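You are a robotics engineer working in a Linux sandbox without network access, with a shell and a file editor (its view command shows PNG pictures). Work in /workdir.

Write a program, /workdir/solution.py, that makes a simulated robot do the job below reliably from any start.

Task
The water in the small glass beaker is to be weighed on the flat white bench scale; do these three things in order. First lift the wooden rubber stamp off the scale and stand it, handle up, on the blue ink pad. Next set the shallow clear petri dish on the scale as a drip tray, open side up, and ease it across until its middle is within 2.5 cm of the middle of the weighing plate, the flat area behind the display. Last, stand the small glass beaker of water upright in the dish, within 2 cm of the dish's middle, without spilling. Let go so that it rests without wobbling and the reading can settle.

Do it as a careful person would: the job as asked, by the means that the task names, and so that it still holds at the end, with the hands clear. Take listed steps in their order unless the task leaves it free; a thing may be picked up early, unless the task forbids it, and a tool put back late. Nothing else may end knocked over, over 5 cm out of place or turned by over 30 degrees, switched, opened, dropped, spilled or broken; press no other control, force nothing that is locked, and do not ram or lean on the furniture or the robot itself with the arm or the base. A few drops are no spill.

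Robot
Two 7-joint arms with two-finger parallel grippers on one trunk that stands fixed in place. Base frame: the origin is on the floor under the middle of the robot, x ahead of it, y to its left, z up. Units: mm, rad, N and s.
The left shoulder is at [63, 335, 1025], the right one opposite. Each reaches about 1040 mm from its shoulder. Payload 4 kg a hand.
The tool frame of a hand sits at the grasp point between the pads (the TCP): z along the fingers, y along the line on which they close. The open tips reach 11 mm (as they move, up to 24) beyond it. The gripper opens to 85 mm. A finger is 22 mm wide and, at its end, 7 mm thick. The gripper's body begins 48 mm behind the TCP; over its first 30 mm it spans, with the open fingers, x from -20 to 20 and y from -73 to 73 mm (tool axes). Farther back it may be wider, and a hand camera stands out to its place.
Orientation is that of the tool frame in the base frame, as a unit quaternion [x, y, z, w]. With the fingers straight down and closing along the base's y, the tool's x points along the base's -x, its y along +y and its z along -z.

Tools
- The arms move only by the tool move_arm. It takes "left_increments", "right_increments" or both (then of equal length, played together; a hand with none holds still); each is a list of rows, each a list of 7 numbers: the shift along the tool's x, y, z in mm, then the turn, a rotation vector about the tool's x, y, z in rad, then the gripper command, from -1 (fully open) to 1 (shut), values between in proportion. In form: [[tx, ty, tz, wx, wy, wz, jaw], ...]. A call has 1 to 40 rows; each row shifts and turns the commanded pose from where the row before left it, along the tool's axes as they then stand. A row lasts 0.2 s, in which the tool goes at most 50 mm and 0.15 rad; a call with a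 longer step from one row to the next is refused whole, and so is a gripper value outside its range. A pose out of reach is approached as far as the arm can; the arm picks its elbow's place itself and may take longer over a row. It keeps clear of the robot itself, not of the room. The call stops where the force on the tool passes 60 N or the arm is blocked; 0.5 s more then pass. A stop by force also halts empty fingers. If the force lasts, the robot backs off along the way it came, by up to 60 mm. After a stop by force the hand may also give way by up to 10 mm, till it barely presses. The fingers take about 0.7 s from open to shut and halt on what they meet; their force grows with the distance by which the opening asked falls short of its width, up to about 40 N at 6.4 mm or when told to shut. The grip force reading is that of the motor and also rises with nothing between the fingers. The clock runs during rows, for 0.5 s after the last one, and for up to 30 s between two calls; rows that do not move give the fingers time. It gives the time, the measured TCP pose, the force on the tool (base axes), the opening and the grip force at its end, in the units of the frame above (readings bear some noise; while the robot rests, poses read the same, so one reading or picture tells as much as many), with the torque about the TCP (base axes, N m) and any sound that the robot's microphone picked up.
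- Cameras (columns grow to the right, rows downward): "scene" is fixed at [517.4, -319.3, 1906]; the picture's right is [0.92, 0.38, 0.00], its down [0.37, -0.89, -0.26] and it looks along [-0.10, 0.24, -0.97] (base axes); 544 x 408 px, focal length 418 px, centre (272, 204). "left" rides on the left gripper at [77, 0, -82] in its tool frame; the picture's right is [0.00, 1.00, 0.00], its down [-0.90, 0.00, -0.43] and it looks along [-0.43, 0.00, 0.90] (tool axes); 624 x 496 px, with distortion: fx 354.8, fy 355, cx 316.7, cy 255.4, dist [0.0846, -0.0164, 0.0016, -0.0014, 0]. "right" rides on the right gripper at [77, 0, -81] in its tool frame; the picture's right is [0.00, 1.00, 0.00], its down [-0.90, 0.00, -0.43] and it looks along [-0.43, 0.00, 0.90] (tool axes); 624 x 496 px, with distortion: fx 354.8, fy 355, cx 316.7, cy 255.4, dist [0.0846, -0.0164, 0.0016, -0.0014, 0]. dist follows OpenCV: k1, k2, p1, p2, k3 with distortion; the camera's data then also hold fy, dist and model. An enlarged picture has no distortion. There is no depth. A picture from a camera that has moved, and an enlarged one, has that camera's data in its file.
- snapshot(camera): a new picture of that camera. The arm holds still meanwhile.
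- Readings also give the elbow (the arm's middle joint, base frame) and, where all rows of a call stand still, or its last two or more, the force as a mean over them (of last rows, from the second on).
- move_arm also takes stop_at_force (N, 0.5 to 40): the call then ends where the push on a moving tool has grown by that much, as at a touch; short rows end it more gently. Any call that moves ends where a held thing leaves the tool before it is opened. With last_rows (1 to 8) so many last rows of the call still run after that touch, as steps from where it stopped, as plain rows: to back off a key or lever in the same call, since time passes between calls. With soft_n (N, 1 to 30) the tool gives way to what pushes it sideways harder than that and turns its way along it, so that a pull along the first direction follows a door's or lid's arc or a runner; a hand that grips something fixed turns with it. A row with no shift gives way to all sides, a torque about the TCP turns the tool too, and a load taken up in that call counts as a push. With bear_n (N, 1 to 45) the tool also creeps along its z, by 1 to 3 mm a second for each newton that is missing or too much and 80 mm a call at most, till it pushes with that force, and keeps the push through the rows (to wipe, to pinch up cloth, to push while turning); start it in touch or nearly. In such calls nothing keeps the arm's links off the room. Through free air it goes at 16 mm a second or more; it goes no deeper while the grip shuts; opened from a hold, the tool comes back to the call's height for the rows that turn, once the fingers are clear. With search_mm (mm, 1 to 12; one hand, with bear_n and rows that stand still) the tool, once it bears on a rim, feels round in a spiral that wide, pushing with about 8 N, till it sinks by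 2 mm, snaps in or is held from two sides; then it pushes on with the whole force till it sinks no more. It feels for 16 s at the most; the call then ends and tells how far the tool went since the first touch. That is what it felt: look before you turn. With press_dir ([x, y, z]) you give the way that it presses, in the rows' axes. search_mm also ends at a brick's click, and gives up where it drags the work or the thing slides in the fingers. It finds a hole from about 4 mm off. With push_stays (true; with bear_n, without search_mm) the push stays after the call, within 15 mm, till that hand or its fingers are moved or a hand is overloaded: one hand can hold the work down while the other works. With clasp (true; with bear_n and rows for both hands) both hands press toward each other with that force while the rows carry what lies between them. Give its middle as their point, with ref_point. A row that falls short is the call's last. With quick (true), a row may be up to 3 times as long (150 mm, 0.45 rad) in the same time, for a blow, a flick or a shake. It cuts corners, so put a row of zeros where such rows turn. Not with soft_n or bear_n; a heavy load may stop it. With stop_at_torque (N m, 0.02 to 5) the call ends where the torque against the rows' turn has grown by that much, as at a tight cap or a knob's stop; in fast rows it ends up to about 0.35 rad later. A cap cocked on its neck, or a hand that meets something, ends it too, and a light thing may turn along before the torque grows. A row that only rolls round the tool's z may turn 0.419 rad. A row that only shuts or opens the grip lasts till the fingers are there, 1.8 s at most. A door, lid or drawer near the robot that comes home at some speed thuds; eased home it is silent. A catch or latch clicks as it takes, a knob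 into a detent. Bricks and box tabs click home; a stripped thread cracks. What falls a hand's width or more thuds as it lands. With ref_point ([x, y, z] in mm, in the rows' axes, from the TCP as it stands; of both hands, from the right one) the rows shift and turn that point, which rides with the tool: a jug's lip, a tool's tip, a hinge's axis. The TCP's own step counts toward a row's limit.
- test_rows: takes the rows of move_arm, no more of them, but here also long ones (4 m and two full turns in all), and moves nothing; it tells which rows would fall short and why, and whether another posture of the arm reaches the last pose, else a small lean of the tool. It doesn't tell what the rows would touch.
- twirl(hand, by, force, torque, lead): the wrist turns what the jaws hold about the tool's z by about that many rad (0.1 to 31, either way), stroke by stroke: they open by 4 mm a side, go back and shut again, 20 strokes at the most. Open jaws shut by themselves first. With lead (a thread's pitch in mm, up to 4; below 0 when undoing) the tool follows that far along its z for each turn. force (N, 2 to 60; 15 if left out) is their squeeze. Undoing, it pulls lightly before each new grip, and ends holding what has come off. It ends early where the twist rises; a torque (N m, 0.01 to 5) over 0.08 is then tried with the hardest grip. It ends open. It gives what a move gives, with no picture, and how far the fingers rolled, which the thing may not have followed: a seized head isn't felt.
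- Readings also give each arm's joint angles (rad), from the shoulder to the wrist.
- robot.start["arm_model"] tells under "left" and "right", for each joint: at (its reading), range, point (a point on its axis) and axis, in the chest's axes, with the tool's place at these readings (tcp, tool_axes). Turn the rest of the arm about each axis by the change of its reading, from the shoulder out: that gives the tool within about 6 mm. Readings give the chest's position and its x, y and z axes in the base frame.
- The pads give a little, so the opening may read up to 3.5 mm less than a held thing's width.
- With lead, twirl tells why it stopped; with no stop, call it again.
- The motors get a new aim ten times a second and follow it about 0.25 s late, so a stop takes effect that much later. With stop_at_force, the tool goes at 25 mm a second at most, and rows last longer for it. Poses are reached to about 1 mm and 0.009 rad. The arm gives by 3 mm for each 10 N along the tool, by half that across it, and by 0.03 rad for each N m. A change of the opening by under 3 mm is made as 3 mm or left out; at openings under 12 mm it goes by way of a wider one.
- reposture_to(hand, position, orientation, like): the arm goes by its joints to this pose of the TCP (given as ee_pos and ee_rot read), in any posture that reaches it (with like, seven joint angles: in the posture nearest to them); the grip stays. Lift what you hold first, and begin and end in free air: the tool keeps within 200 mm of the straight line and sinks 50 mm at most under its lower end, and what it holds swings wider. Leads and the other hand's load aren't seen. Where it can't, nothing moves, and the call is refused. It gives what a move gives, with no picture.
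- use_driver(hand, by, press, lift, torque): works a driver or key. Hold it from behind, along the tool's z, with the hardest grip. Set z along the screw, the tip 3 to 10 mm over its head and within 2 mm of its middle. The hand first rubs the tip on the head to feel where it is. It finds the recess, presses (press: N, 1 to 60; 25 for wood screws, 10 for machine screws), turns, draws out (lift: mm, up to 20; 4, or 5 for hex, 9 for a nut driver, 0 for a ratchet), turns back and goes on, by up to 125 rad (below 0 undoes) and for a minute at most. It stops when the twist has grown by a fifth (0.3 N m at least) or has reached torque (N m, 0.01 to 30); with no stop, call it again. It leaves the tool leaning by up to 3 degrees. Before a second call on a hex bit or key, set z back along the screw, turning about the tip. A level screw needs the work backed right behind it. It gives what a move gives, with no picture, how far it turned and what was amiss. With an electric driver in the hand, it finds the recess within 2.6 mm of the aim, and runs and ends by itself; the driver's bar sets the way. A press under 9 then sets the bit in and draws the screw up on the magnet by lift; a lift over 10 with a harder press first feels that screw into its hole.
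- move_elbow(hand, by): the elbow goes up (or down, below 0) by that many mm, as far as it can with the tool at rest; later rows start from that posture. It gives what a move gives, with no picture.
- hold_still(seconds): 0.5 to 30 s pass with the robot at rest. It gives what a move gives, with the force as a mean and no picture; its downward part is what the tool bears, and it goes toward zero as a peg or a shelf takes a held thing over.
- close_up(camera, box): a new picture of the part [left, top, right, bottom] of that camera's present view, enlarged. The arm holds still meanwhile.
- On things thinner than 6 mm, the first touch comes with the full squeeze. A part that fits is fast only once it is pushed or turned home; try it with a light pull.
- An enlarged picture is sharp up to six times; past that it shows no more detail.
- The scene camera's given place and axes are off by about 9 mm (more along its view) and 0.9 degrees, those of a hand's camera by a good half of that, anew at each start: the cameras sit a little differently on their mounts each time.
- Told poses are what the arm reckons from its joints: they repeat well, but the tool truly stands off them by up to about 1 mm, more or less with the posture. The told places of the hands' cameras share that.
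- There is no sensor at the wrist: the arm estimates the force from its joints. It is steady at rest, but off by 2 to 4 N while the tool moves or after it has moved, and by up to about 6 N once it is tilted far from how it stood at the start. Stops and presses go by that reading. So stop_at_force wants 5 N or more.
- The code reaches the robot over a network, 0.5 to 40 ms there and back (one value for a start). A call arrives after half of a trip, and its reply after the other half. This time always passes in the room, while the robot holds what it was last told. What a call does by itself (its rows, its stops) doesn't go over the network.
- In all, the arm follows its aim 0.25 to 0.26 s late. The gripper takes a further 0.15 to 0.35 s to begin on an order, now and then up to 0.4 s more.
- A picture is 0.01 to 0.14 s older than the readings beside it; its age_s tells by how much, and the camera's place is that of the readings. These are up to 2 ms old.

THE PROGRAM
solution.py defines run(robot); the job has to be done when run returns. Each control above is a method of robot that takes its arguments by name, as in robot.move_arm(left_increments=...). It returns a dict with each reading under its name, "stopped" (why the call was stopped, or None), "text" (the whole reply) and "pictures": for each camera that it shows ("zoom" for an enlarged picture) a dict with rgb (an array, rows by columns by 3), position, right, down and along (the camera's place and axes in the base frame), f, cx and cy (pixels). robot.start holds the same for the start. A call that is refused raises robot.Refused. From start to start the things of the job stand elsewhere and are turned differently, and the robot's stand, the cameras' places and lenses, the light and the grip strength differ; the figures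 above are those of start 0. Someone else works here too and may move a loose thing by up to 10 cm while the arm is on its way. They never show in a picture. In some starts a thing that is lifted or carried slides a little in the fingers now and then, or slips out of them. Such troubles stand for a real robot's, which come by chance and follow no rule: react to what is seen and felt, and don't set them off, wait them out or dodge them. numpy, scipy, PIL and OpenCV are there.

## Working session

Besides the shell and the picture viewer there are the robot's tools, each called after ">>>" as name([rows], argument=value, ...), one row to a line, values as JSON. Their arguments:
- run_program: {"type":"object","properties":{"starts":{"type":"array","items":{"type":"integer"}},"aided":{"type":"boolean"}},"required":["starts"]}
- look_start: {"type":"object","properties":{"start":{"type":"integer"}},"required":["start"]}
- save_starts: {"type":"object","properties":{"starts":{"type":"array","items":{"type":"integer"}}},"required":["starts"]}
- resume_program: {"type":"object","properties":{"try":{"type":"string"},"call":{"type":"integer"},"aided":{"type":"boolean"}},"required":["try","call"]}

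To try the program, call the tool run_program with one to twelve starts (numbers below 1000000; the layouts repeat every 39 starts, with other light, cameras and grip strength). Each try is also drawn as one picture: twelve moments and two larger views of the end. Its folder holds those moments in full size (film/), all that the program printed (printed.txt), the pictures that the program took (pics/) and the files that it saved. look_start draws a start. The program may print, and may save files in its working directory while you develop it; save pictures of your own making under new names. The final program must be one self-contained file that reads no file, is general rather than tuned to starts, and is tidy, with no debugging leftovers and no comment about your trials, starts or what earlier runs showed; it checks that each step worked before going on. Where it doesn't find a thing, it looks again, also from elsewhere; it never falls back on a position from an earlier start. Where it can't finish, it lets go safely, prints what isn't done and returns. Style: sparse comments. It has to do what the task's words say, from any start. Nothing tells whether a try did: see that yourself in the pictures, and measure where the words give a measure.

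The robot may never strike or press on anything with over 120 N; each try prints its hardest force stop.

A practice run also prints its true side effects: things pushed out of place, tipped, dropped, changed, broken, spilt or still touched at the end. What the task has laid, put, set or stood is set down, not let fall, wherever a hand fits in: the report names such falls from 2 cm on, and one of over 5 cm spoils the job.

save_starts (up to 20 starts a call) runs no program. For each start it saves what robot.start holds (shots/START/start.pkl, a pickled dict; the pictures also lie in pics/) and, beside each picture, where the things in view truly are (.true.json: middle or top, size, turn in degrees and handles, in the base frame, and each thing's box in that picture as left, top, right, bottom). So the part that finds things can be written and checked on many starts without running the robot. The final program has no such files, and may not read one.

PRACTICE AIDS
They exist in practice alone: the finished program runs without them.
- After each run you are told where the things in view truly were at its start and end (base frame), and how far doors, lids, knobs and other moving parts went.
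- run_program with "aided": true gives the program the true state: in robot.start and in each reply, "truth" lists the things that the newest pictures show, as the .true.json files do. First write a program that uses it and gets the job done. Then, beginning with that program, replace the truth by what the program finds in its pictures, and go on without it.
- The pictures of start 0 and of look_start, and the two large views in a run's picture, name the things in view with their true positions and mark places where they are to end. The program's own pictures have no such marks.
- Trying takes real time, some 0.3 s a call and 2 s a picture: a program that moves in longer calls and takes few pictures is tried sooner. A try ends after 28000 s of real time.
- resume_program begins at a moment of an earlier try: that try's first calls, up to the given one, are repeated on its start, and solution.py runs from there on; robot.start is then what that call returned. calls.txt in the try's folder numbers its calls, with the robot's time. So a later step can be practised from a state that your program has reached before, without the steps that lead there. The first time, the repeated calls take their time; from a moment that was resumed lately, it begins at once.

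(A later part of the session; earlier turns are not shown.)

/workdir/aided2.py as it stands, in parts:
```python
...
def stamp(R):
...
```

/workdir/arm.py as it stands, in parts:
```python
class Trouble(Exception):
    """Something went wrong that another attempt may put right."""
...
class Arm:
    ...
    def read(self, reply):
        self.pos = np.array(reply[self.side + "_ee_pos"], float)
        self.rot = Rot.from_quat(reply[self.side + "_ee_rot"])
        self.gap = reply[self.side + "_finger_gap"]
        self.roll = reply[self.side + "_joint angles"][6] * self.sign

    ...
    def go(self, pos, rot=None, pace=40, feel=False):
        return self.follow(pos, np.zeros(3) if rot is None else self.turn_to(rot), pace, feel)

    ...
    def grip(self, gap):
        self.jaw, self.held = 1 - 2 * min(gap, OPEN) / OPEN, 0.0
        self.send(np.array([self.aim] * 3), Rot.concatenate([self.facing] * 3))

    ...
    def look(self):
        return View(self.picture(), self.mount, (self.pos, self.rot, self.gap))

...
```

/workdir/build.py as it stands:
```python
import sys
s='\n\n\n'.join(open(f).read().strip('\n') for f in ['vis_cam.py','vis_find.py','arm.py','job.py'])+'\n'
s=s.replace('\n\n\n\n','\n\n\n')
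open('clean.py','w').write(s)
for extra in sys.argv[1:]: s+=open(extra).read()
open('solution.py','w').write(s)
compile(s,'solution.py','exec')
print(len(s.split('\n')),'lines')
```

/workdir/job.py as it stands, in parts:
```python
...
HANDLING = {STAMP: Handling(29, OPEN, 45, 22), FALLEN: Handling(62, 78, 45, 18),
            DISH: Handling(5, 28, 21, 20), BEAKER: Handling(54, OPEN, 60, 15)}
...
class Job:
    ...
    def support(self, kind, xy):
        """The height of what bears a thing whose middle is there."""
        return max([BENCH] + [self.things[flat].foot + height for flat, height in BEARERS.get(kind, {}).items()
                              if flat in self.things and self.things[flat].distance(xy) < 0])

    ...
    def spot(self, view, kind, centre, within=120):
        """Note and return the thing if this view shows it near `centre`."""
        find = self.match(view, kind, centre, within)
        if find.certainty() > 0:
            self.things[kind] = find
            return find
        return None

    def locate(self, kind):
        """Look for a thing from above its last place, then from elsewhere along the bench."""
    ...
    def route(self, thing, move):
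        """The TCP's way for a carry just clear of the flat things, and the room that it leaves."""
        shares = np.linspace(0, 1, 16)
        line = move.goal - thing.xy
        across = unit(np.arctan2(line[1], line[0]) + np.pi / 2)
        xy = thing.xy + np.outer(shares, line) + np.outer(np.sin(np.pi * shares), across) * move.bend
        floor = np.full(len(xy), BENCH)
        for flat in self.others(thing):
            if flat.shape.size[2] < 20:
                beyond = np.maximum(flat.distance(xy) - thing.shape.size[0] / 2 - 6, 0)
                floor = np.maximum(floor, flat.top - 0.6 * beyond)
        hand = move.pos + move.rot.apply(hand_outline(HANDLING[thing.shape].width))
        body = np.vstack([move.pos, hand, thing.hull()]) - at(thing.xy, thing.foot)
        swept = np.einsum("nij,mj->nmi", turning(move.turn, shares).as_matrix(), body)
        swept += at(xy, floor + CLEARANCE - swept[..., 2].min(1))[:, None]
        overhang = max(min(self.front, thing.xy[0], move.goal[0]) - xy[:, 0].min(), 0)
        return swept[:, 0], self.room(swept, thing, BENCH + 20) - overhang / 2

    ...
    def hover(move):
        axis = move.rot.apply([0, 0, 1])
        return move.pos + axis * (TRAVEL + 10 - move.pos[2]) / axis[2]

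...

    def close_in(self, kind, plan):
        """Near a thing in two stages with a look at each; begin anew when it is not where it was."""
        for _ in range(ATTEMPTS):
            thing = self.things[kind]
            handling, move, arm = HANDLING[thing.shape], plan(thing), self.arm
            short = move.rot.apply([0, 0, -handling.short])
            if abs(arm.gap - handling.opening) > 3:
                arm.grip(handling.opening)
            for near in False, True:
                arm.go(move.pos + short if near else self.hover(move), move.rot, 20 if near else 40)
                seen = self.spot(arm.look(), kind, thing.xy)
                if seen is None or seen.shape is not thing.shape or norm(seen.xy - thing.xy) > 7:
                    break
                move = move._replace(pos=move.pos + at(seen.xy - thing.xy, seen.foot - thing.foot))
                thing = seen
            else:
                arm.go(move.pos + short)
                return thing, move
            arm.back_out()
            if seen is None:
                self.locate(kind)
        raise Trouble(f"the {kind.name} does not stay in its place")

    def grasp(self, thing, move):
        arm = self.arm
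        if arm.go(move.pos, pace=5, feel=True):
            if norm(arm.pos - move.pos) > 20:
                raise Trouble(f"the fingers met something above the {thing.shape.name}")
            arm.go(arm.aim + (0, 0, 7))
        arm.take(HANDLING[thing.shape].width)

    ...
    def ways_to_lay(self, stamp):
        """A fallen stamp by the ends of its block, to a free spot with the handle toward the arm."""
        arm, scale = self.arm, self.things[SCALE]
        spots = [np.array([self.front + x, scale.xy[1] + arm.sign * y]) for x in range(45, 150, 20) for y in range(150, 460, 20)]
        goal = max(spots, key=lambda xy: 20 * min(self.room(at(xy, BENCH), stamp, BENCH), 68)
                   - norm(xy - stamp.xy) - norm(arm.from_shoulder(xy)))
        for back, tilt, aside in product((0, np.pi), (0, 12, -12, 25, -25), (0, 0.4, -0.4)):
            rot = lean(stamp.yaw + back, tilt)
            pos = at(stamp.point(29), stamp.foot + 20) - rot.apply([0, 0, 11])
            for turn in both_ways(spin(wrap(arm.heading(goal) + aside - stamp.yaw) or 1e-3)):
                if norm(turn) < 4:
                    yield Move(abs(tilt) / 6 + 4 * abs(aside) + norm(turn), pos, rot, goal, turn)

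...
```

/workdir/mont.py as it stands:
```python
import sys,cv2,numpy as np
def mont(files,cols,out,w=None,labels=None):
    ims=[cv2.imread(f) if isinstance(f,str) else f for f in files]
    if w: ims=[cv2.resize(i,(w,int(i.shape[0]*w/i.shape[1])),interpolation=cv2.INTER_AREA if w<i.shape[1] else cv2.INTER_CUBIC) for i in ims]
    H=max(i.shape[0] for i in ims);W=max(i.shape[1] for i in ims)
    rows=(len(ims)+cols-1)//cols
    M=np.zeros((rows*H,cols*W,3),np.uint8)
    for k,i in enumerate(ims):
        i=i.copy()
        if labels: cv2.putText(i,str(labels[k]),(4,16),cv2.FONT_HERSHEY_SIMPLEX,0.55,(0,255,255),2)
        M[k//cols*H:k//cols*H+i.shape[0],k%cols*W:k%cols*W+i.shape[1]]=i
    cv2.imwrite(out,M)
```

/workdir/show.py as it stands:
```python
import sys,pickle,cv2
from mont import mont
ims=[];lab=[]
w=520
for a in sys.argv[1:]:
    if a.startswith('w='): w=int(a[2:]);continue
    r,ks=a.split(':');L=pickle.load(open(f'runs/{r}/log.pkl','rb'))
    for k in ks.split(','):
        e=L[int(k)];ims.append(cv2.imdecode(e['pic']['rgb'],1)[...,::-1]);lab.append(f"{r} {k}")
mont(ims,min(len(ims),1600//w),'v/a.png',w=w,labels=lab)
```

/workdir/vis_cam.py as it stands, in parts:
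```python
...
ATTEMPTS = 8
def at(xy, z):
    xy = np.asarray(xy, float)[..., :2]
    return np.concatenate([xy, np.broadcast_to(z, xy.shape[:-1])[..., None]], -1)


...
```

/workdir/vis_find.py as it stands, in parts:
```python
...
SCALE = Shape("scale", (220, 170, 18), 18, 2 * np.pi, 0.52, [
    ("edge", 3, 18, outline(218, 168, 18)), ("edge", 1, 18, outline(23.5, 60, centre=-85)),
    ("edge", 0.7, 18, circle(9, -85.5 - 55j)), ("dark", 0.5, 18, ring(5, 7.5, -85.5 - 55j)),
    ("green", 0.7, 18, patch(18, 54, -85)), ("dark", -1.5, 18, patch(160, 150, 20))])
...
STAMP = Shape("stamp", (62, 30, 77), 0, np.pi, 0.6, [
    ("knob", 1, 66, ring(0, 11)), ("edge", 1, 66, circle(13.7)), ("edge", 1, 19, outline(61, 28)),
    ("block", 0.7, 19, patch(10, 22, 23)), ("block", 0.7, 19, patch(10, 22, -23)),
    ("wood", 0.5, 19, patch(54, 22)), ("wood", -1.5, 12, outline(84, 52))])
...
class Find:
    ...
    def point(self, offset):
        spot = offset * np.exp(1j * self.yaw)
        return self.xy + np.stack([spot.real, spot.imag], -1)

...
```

```bash
cd /workdir && python show.py 011_start15:9,10,12 && for s in 22 24 26; do echo == $s; cut -c1-200 runs/011_start$s/log.txt | awk '$1>85' | grep -v "^.* r .*follow.*gap 85" | head -60; done
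```

```text
== 22
85.6 #38 r _move_stamp/go/follow [615.2, -418.4, 1004.5] F [0.8, -1.1, -1.2] gap 0.0  
88.5 #39 r _move_stamp/go/follow [574.7, -355.3, 1001.2] F [1.8, 0.3, -0.6] gap 0.0  
89.4 #40 r _move_stamp/go/follow [574.6, -355.0, 1045.0] F [1.2, -1.2, -1.1] gap 0.0  
89.4 #40 !! tipped toward 123 at [ 599.6 -381.3]
91.2 #41 r stamp_is_set/locate/look_down/grip [574.7, -355.3, 1045.1] F [1.4, -1.4, -1.0] gap 85.1  
92.3 #43       > stamp [576.0, -337.0, 931.0] -151.0 102
92.3 #43   pic 9 stamp_is_set/locate/look_down
92.3 #43     match fallen [ 575.4 -335.7] yaw 301 foot 910 score 0.75 err [-0.6  1.3] ok
92.3 #44     plan stamp [ 590.1 -360.6  941. ] [-59.5   0. ] goal [ 539.3 -292.5] turn [ 0.   0.  64.6] 0
96.0 #45 r _move_stamp/move_stamp/close_in/grip [539.3, -380.6, 1099.9] F [0.6, 0.1, -1.5] gap 78.4  
98.9 #46 r _move_stamp/move_stamp/close_in/go/follow [589.6, -360.9, 1049.8] F [0.6, 0.0, -0.6] gap 78.4  
98.9 #47   pic 10 _move_stamp/move_stamp/close_in
98.9 #47     match fallen [ 573.2 -330.5] yaw 299 foot 910 score 0.72 err [-2.8  6.5] ok
101.4 #48 r _move_stamp/move_stamp/close_in/go/follow [587.0, -355.4, 985.2] F [0.8, 0.6, -0.5] gap 78.4  
101.4 #49   pic 11 _move_stamp/move_stamp/close_in
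101.4 #49     match fallen [ 571.6 -328.9] yaw 299 foot 910 score 0.67 err [-4.4  8.1] ok
103.3 #50 r _move_stamp/move_stamp/close_in/go/follow [585.9, -353.1, 985.7] F [1.8, 0.5, -0.2] gap 78.4  
105.8 #51 r _move_stamp/move_stamp/grasp/go/follow [585.9, -353.8, 940.6] F [0.3, -0.6, -0.9] gap 78.4  
107.9 #52 r _move_stamp/move_stamp/grasp/take/grip [585.8, -353.8, 941.1] F [0.3, -0.4, -1.0] gap 62.1  
109.8 #53 r _move_stamp/move_stamp/carry/go/follow [585.7, -353.7, 967.9] F [1.0, 0.0, -1.4] gap 62.1  
112.9 #54 r _move_stamp/move_stamp/carry/follow [567.7, -289.9, 956.5] F [1.0, 0.4, -1.6] gap 62.1  
116.6 #55 r _move_stamp/move_stamp/set_down/lower/go/follow [568.1, -289.1, 939.2] F [1.7, -0.4, -0.9] gap 62.1 stopped in row 16 (right hand): the force on the tool changed by as much as 
117.9 #56 r _move_stamp/move_stamp/let_go/grip [568.1, -289.1, 939.3] F [1.6, -0.6, -0.5] gap 84.9  
120.0 #57 r _move_stamp/move_stamp/let_go/back_out/go/follow [568.2, -289.6, 1040.5] F [0.9, 0.4, -0.5] gap 84.9  
122.0 #58 r stamp_is_set/locate/look_down/go/follow [477.9, -292.7, 1099.9] F [1.2, -0.6, -0.6] gap 84.9  
122.0 #59       > stamp [549.0, -290.0, 925.0] -85.0 89
122.0 #59   pic 12 stamp_is_set/locate/look_down
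122.0 #59     match fallen [ 548.5 -291. ] yaw 5 foot 910 score 0.87 err [-0.5 -1. ] ok
122.0 #60     plan stamp [ 561.9 -289.8  933. ] [  4.8 -48. ] goal [ 595.7 -409.6] turn [ 113.2   31.6 -115.5] 0
125.8 #61 r _move_stamp/move_stamp/close_in/grip [477.9, -292.9, 1099.9] F [1.2, -0.7, -0.6] gap 78.0  
127.2 #62 r _move_stamp/move_stamp/close_in/go/follow [431.2, -300.7, 1049.3] F [1.6, -2.5, -1.5] gap 78.0  
127.2 #63   pic 13 _move_stamp/move_stamp/close_in
127.2 #63     match fallen [ 547.  -290.7] yaw 5 foot 910 score 0.85 err [-2.  -0.7] ok
131.2 #64 r _move_stamp/move_stamp/close_in/go/follow [526.8, -292.0, 963.0] F [1.4, -2.1, -1.6] gap 78.0  
131.2 #65   pic 14 _move_stamp/move_stamp/close_in
131.2 #65     match fallen [ 548.3 -291.2] yaw 5 foot 910 score 0.88 err [-0.7 -1.2] ok
132.9 #66 r _move_stamp/move_stamp/close_in/go/follow [527.7, -293.2, 963.5] F [1.1, -2.4, -1.5] gap 78.0  
135.2 #67 r _move_stamp/move_stamp/grasp/go/follow [561.2, -290.6, 932.3] F [0.8, -1.0, -0.6] gap 78.0  
137.1 #68 r _move_stamp/move_stamp/grasp/take/grip [561.1, -289.9, 933.0] F [1.2, -0.4, -1.0] gap 62.1  
138.4 #69 r _move_stamp/move_stamp/carry/go/follow [561.6, -290.2, 948.1] F [2.0, -0.5, -1.2] gap 62.1  
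143.3 #70 r _move_stamp/move_stamp/carry/follow [574.3, -379.7, 982.5] F [1.9, -0.8, -1.5] gap 62.1  OUT OF REACH
143.3 #70 !! trouble: the right hand did not get there: out of reach @ _move_stamp/move_stamp/carry/follow
146.5 #71 r let_go/set_down/lower/go/follow [574.2, -379.0, 967.8] F [1.0, -1.0, 0.0] gap 62.1 stopped in row 13 (right hand): the force on the tool changed by as much as 
147.2 #72 r let_go/set_down/lower/go/follow [573.9, -378.8, 969.5] F [1.2, -1.0, -1.2] gap 62.1  
148.7 #73 r let_go/set_down/lower/go/follow [574.0, -379.5, 967.6] F [0.8, -1.2, 0.0] gap 62.1 stopped in row 5 (right hand): the force on the tool changed by as much as  
150.0 #74 r let_go/grip [574.0, -379.5, 967.6] F [1.2, -1.0, -0.5] gap 84.9  
152.0 #75 r let_go/back_out/go/follow [518.5, -390.5, 1039.5] F [1.3, -0.7, -1.0] gap 84.9  
155.5 #76 r stamp_is_set/locate/look_down/go/follow [534.5, -368.9, 1099.8] F [1.1, -1.0, -0.5] gap 84.9  
155.5 #77       > stamp [582.0, -318.0, 928.0] -156.0 98
155.5 #77   pic 15 stamp_is_set/locate/look_down
155.5 #77     match fallen [ 582.2 -317.8] yaw 295 foot 910 score 0.78 err [0.2 0.2] ok
155.5 #78   unreachable
155.5 #79     plan stamp [ 592.7 -339.8  940. ] [115.4  25. ] goal [ 539.3 -292.5] turn [ 0.   0.  69.7] 0
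158.9 #80 r _move_stamp/move_stamp/close_in/grip [534.6, -369.0, 1099.7] F [1.0, -1.0, -0.5] gap 78.0  
164.2 #81 r _move_stamp/move_stamp/close_in/go/follow [570.7, -292.9, 1049.2] F [0.7, -0.7, -0.7] gap 78.0  
164.2 #82   pic 16 _move_stamp/move_stamp/close_in
164.2 #82     match fallen [ 585.  -322.7] yaw 296 foot 910 score 0.83 err [ 3.  -4.7] ok
167.2 #83 r _move_stamp/move_stamp/close_in/go/follow [587.1, -327.5, 980.5] F [2.2, -0.1, -0.2] gap 78.0  
167.2 #84   pic 17 _move_stamp/move_stamp/close_in
167.2 #84     match fallen [ 586.4 -324.3] yaw 295 foot 910 score 0.80 err [ 4.4 -6.3] ok
== 24
85.8 #36 r _move_stamp/grip [638.9, -119.6, 1039.7] F [0.5, -0.4, 0.4] gap 0.0  
86.9 #37 r _move_stamp/go/follow [684.2, -78.0, 1049.9] F [0.7, 0.0, 0.7] gap 0.0  
88.6 #38 r _move_stamp/go/follow [685.1, -78.1, 992.7] F [1.1, 0.4, 0.8] gap 0.0  
91.5 #39 r _move_stamp/go/follow [650.5, -145.1, 988.5] F [1.9, 0.0, 0.6] gap 0.0  
92.7 #40 r _move_stamp/go/follow [650.3, -144.4, 1045.2] F [1.8, -0.2, 0.9] gap 0.0  
92.7 #40 !! tipped toward -117 at [ 671.7 -115.5]
94.6 #41 r stamp_is_set/locate/look_down/grip [650.3, -144.2, 1045.1] F [1.5, -0.2, 1.0] gap 84.9  
95.7 #42 r stamp_is_set/locate/look_down/go/follow [601.8, -115.7, 1099.7] F [1.6, -0.9, 0.2] gap 84.9  
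95.7 #43       > stamp [641.0, -148.0, 925.0] 133.0 89
95.7 #43   pic 9 stamp_is_set/locate/look_down
95.7 #43     match fallen [ 640.4 -145.9] yaw 43 foot 910 score 0.90 err [-0.6  2.1] ok
95.7 #44     plan stamp [ 659.9 -127.6  940.8] [ 43.3 -12. ] goal [ 590.8 -310. ] turn [  0.    0.  -40.5] 0
100.3 #45 r _move_stamp/move_stamp/close_in/grip [601.7, -115.2, 1100.1] F [1.7, -0.7, 0.8] gap 78.1  
102.5 #46 r _move_stamp/move_stamp/close_in/go/follow [642.8, -142.4, 1049.3] F [0.1, -0.4, 0.6] gap 78.1  
102.5 #47   pic 10 _move_stamp/move_stamp/close_in
102.5 #47     match fallen [ 639.8 -146.9] yaw 43 foot 910 score 0.85 err [-1.2  1.1] ok
105.2 #48 r _move_stamp/move_stamp/close_in/go/follow [652.7, -134.4, 984.4] F [1.0, 0.2, 1.0] gap 78.1  
105.2 #49   pic 11 _move_stamp/move_stamp/close_in
105.2 #49     match fallen [ 640.9 -146.1] yaw 43 foot 910 score 0.81 err [-0.1  1.9] ok
107.2 #50 r _move_stamp/move_stamp/close_in/go/follow [653.2, -134.2, 984.5] F [1.0, 0.0, -0.2] gap 78.1  
109.7 #51 r _move_stamp/move_stamp/grasp/go/follow [659.7, -127.5, 940.4] F [0.5, -0.1, 0.2] gap 78.1  
111.5 #52 r _move_stamp/move_stamp/grasp/take/grip [660.5, -127.3, 940.8] F [0.2, -0.6, 0.1] gap 62.0  
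113.5 #53 r _move_stamp/move_stamp/carry/go/follow [660.3, -128.0, 967.8] F [1.0, 0.1, 0.7] gap 62.0  
117.4 #54 r _move_stamp/move_stamp/carry/follow [616.9, -308.7, 955.8] F [0.9, 0.3, 1.3] gap 62.0  
121.0 #55 r _move_stamp/move_stamp/set_down/lower/go/follow [617.4, -308.5, 940.8] F [0.7, -0.7, 1.4] gap 62.0 stopped in row 15 (right hand): the force on the tool changed by as much as 
122.3 #56 r _move_stamp/move_stamp/let_go/grip [617.4, -308.5, 940.8] F [0.9, -0.6, 0.7] gap 84.9  
124.4 #57 r _move_stamp/move_stamp/let_go/back_out/go/follow [596.4, -309.6, 1039.9] F [1.1, -1.1, -0.1] gap 84.9  
125.7 #58 r stamp_is_set/locate/look_down/go/follow [529.6, -310.3, 1100.4] F [1.4, -0.7, 0.9] gap 84.9  
125.7 #59       > stamp [589.0, -310.0, 925.0] 93.0 89
125.7 #59   pic 12 stamp_is_set/locate/look_down
125.7 #59     match fallen [ 588.7 -308.8] yaw 3 foot 910 score 0.91 err [-0.3  1.2] ok
125.7 #60     plan stamp [ 602.2 -308.2  933. ] [  2.6 -48. ] goal [ 677.3 -223.6] turn [ 122.8   13.9 -123.3] 0
129.2 #61 r _move_stamp/move_stamp/close_in/grip [529.9, -310.1, 1100.2] F [1.3, -0.2, 0.8] gap 78.1  
131.4 #62 r _move_stamp/move_stamp/close_in/go/follow [471.5, -314.6, 1050.0] F [2.0, 0.6, 1.9] gap 78.1  
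131.4 #63   pic 13 _move_stamp/move_stamp/close_in
131.4 #63     match fallen [ 588.  -309.5] yaw 3 foot 910 score 0.86 err [-1.   0.5] ok
137.9 #64 r _move_stamp/move_stamp/close_in/go/follow [567.5, -309.7, 962.8] F [1.8, -0.4, 1.1] gap 78.1  
137.9 #65   pic 14 _move_stamp/move_stamp/close_in
137.9 #65     match fallen [ 589.6 -309.6] yaw 3 foot 910 score 0.91 err [0.6 0.4] ok
139.7 #66 r _move_stamp/move_stamp/close_in/go/follow [568.4, -310.0, 963.2] F [0.8, -0.5, 0.8] gap 78.1  
142.0 #67 r _move_stamp/move_stamp/grasp/go/follow [603.0, -309.2, 932.4] F [1.5, 0.0, 1.9] gap 78.1  
144.0 #68 r _move_stamp/move_stamp/grasp/take/grip [602.2, -309.1, 933.2] F [0.0, -1.3, 4.2] gap 62.0  
145.4 #69 r _move_stamp/move_stamp/carry/go/follow [602.2, -309.1, 947.9] F [1.1, -0.8, 0.2] gap 62.0  
152.5 #70 r _move_stamp/move_stamp/carry/follow [653.9, -227.8, 962.7] F [1.2, -1.1, 0.4] gap 62.0  
155.9 #71 r _move_stamp/move_stamp/set_down/lower/go/follow [653.6, -228.6, 947.3] F [1.1, -0.4, 1.6] gap 62.0 stopped in row 14 (right hand): the force on the tool changed by as much as 
157.6 #72 r _move_stamp/move_stamp/let_go/grip [653.6, -228.6, 947.2] F [1.4, -0.6, 1.0] gap 84.9  
160.2 #73 r _move_stamp/move_stamp/let_go/back_out/go/follow [572.1, -242.9, 1039.1] F [1.2, -1.0, 0.2] gap 84.9  
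167.3 #74 r stamp_is_set/locate/look_down/go/follow [600.1, -222.9, 1099.4] F [1.4, -0.3, 0.8] gap 84.9  
167.3 #75       > stamp [663.0, -227.0, 960.0] -80.0 0
167.3 #75   pic 15 stamp_is_set/locate/look_down
167.3 #75     match stamp [ 663.5 -226. ] yaw 100 foot 922 score 0.91 err [0.5 1. ] ok
167.3 #75     match ink pad [ 677.2 -223.1] yaw 107 foot 910 score 0.93 err [-1.8  1.9] ok
167.3 #75 !! trouble: practice ends here @ _done
172.9 #76 r park/go/follow [399.3, -338.8, 1144.5] F [1.1, 0.1, 0.3] gap 84.9  
175.4 #77 cpu 27.692021365000002 mounts [ 3.2  1.1 -2.   0. ] [-1.9 -2.6 -7.4 -0. ]
== 26
85.2 #39 r _move_stamp/go/follow [567.3, -108.9, 988.7] F [1.5, 0.6, -0.3] gap 0.0  
86.3 #40 r _move_stamp/go/follow [567.4, -108.6, 1044.8] F [1.7, -1.6, -1.4] gap 0.0  
86.3 #40 !! tipped toward 28 at [ 548.3 -119.4]
88.0 #41 r stamp_is_set/locate/look_down/grip [567.4, -108.7, 1044.2] F [1.6, 0.0, -1.3] gap 85.3  
89.4 #43       > stamp [588.0, -112.0, 925.0] -70.0 89
89.4 #43   pic 9 stamp_is_set/locate/look_down
89.4 #43     match fallen [ 587.2 -111.4] yaw 199 foot 910 score 0.88 err [-0.8  0.6] ok
89.4 #44     plan stamp [ 559.8 -121.   941. ] [-160.6    0. ] goal [ 544.4 -171. ] turn [  0.    0.  179.4] 0
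93.1 #45 r _move_stamp/move_stamp/close_in/grip [488.8, -119.5, 1099.4] F [0.1, 0.8, -0.7] gap 78.5  
100.0 #46 r _move_stamp/move_stamp/close_in/go/follow [559.7, -120.8, 1048.9] F [1.0, 0.2, -1.7] gap 78.5  
100.0 #47   pic 10 _move_stamp/move_stamp/close_in
100.0 #47     match fallen [ 584.2 -111. ] yaw 199 foot 910 score 0.81 err [-3.8  1. ] ok
102.5 #48 r _move_stamp/move_stamp/close_in/go/follow [556.2, -120.3, 984.7] F [1.0, -0.6, -0.4] gap 78.5  
102.5 #49   pic 11 _move_stamp/move_stamp/close_in
102.5 #49     match fallen [ 583.1 -110.7] yaw 199 foot 910 score 0.72 err [-4.9  1.3] ok
104.3 #50 r _move_stamp/move_stamp/close_in/go/follow [556.5, -120.6, 985.2] F [1.2, -0.7, -0.5] gap 78.5  
106.9 #51 r _move_stamp/move_stamp/grasp/go/follow [556.4, -120.6, 941.3] F [1.6, -0.6, 0.8] gap 78.5  
108.9 #52 r _move_stamp/move_stamp/grasp/take/grip [555.9, -119.3, 945.6] F [0.2, 0.5, 9.2] gap 62.6  
111.2 #53 r _move_stamp/move_stamp/carry/go/follow [555.6, -119.9, 972.7] F [1.7, -0.1, -1.6] gap 62.6  
118.6 #54 r _move_stamp/move_stamp/carry/follow [572.2, -162.7, 960.9] F [1.0, -1.6, 0.3] gap 61.9  
122.2 #55 r _move_stamp/move_stamp/set_down/lower/go/follow [572.3, -162.4, 946.1] F [0.4, -0.7, -0.3] gap 61.9 stopped in row 16 (right hand): the force on the tool changed by as much as 
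123.6 #56 r _move_stamp/move_stamp/let_go/grip [572.4, -162.4, 946.1] F [0.7, -0.9, -1.3] gap 84.7  
125.7 #57 r _move_stamp/move_stamp/let_go/back_out/go/follow [572.0, -163.1, 1040.1] F [0.3, -1.0, -1.2] gap 84.7  
127.6 #58 r stamp_is_set/locate/look_down/go/follow [484.6, -171.4, 1098.9] F [1.6, 0.1, 0.3] gap 84.7  
127.6 #59       > stamp [541.0, -173.0, 925.0] 108.0 89
127.6 #59   pic 12 stamp_is_set/locate/look_down
127.6 #59     match fallen [ 540.9 -171.6] yaw 18 foot 910 score 0.91 err [-0.1  1.4] ok
127.6 #60     plan stamp [ 553.7 -167.5  933. ] [ 17.8 -48. ] goal [ 541.9 -380.2] turn [-103.5   20.1   92.4] 0
132.1 #61 r _move_stamp/move_stamp/close_in/grip [484.6, -171.4, 1098.9] F [1.6, 0.3, 0.3] gap 77.9  
134.3 #62 r _move_stamp/move_stamp/close_in/go/follow [429.8, -208.0, 1049.3] F [1.2, 0.1, -0.4] gap 77.9  
134.3 #63   pic 13 _move_stamp/move_stamp/close_in
134.3 #63     match fallen [ 541.  -170.8] yaw 17 foot 910 score 0.87 err [0.  2.2] ok
139.3 #64 r _move_stamp/move_stamp/close_in/go/follow [521.6, -177.5, 962.4] F [1.9, 0.1, -1.3] gap 77.9  
139.3 #65   pic 14 _move_stamp/move_stamp/close_in
139.3 #65     match fallen [ 540.8 -171.4] yaw 17 foot 910 score 0.90 err [-0.2  1.6] ok
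141.1 #66 r _move_stamp/move_stamp/close_in/go/follow [521.7, -178.1, 962.2] F [2.2, -0.7, -1.1] gap 77.9  
143.4 #67 r _move_stamp/move_stamp/grasp/go/follow [553.5, -167.4, 931.7] F [0.7, -0.5, -0.2] gap 77.9  
145.4 #68 r _move_stamp/move_stamp/grasp/take/grip [553.2, -167.5, 931.9] F [0.7, -0.6, -0.1] gap 61.9  
146.8 #69 r _move_stamp/move_stamp/carry/go/follow [552.8, -167.9, 947.6] F [2.0, -0.4, -0.8] gap 61.9  
153.4 #70 r _move_stamp/move_stamp/carry/follow [523.5, -365.9, 961.3] F [1.3, 1.4, -0.4] gap 61.9  
156.5 #71 r _move_stamp/move_stamp/set_down/lower/go/follow [524.1, -366.0, 948.7] F [2.0, 1.2, -0.7] gap 61.9 stopped in row 13 (right hand): the force on the tool changed by as much as 
158.0 #72 r _move_stamp/move_stamp/let_go/grip [524.2, -366.1, 948.8] F [2.2, 0.8, 0.0] gap 85.3  
166.7 #75       > stamp [529.0, -371.0, 960.0] -130.0 0
166.7 #75   pic 15 stamp_is_set/locate/look_down
166.7 #75     match stamp [ 530.3 -370.6] yaw 51 foot 922 score 0.88 err [1.3 0.4] ok
166.7 #75     match ink pad [ 540.8 -381.5] yaw 32 foot 910 score 0.89 err [-0.2  1.5] ok
166.7 #76     plan stamp [ 530.3 -370.6  985. ] [ -4.4 -28. ] goal [ 540.8 -381.5] turn [  0.    0.  -18.3] 0
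170.2 #78   pic 16 _move_stamp/move_stamp/close_in
170.2 #78     match stamp [ 530.1 -371.7] yaw 51 foot 922 score 0.89 err [ 1.1 -0.7] ok
172.2 #80   pic 17 _move_stamp/move_stamp/close_in
172.2 #80     match stamp [ 528.9 -371.2] yaw 51 foot 922 score 0.88 err [-0.1 -0.2] ok
178.3 #83 r _move_stamp/move_stamp/grasp/take/grip [529.3, -371.4, 984.8] F [1.3, 0.6, 0.2] gap 29.2  
179.7 #84 r _move_stamp/move_stamp/carry/go/follow [528.7, -371.3, 1000.3] F [2.6, -0.8, 0.0] gap 29.2  
181.0 #85 r _move_stamp/move_stamp/carry/follow [541.3, -381.7, 999.5] F [2.0, 0.9, -1.4] gap 29.2  
181.0 #86       > stamp [542.0, -382.0, 975.0] -148.0 0
181.0 #86   pic 18 _move_stamp/move_stamp
181.0 #86     match ink pad [ 542.3 -384.1] yaw 32 foot 910 score 0.79 err [ 1.3 -1.1] ok
184.1 #87 r _move_stamp/move_stamp/set_down/lower/go/follow [540.4, -381.3, 984.9] F [0.3, 0.8, -0.5] gap 29.2 stopped in row 12 (right hand): the force on the tool changed by as much as 
185.4 #88 r _move_stamp/move_stamp/let_go/grip [540.4, -381.3, 984.9] F [0.2, 0.8, -0.4] gap 59.2  
186.9 #89 r _move_stamp/move_stamp/let_go/back_out/go/follow [513.7, -370.9, 1040.1] F [0.1, 0.4, -1.1] gap 59.2  
```

View /workdir/v/a.png

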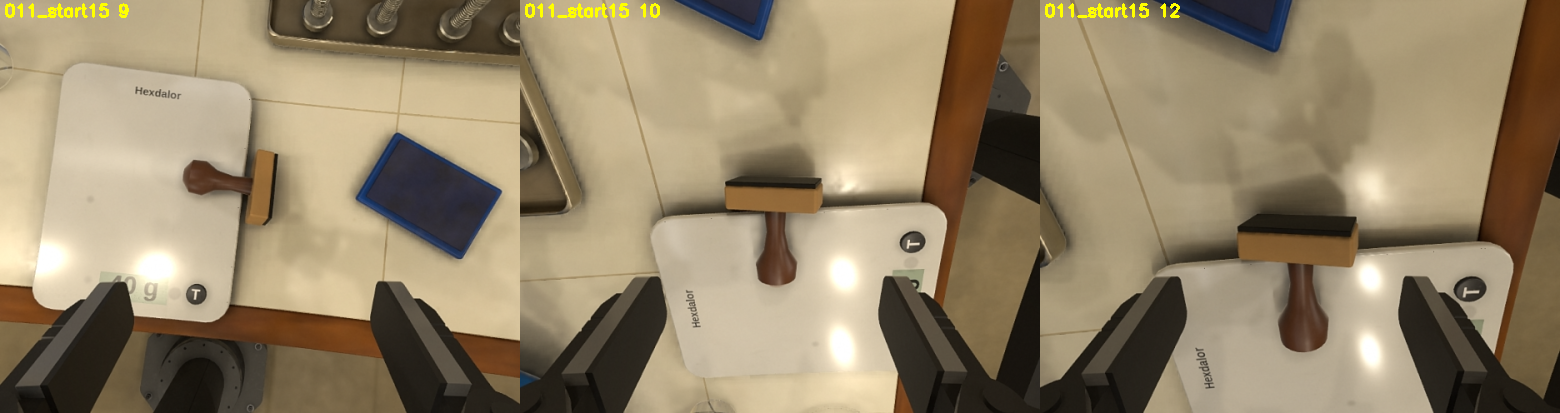

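```bash
cd /workdir && python - <<'E'
s=open('job.py').read()
old=s[s.index('    def close_in('):s.index('    def grasp(')]
new='''    def close_in(self, kind, plan):
        """Near a thing in two stages with a look at each; where they disagree, a look from above decides."""
        confirmed = False
        for _ in range(ATTEMPTS):
            thing = first = self.things[kind]
            handling, move, arm = HANDLING[thing.shape], plan(thing), self.arm
            short = move.rot.apply([0, 0, -handling.short])
            if abs(arm.gap - handling.opening) > 3:
                arm.grip(handling.opening)
            for near in False, True:
                arm.go(move.pos + short if near else self.hover(move), move.rot, 20 if near else 40)
                seen = self.spot(arm.look(), kind, thing.xy)
                if seen and seen.shape is thing.shape and norm(seen.xy - thing.xy) < 7:
                    move = move._replace(pos=move.pos + at(seen.xy - thing.xy, seen.foot - thing.foot))
                    thing = seen
                elif not confirmed:
                    break
            else:
                arm.go(move.pos + short)
                self.things[kind] = thing
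                return thing, move
            self.locate(kind)
            confirmed = norm(self.things[kind].xy - first.xy) < 5
        raise Trouble(f"the {kind.name} does not stay in its place")

'''
s=s.replace(old,new)
s=s.replace("- at(thing.xy, thing.foot)\n        swept","- at(thing.xy, (thing.foot + thing.top) / 2)\n        swept")
s=s.replace("pos = at(stamp.point(29), stamp.foot + 20) - rot.apply([0, 0, 11])","pos = at(block, self.support(STAMP, block) + 20) - rot.apply([0, 0, 11])")
s=s.replace("        arm, scale = self.arm, self.things[SCALE]\n        spots","        arm, scale, block = self.arm, self.things[SCALE], stamp.point(29)\n        spots")
open('job.py','w').write(s)
E
python build.py dev.py inj_tip.py; grep -n "70\b" runs/011_start22/calls.txt | head -3 | cut -c1-600
```

```text
968 lines
70:70 143.3 s move_arm
```

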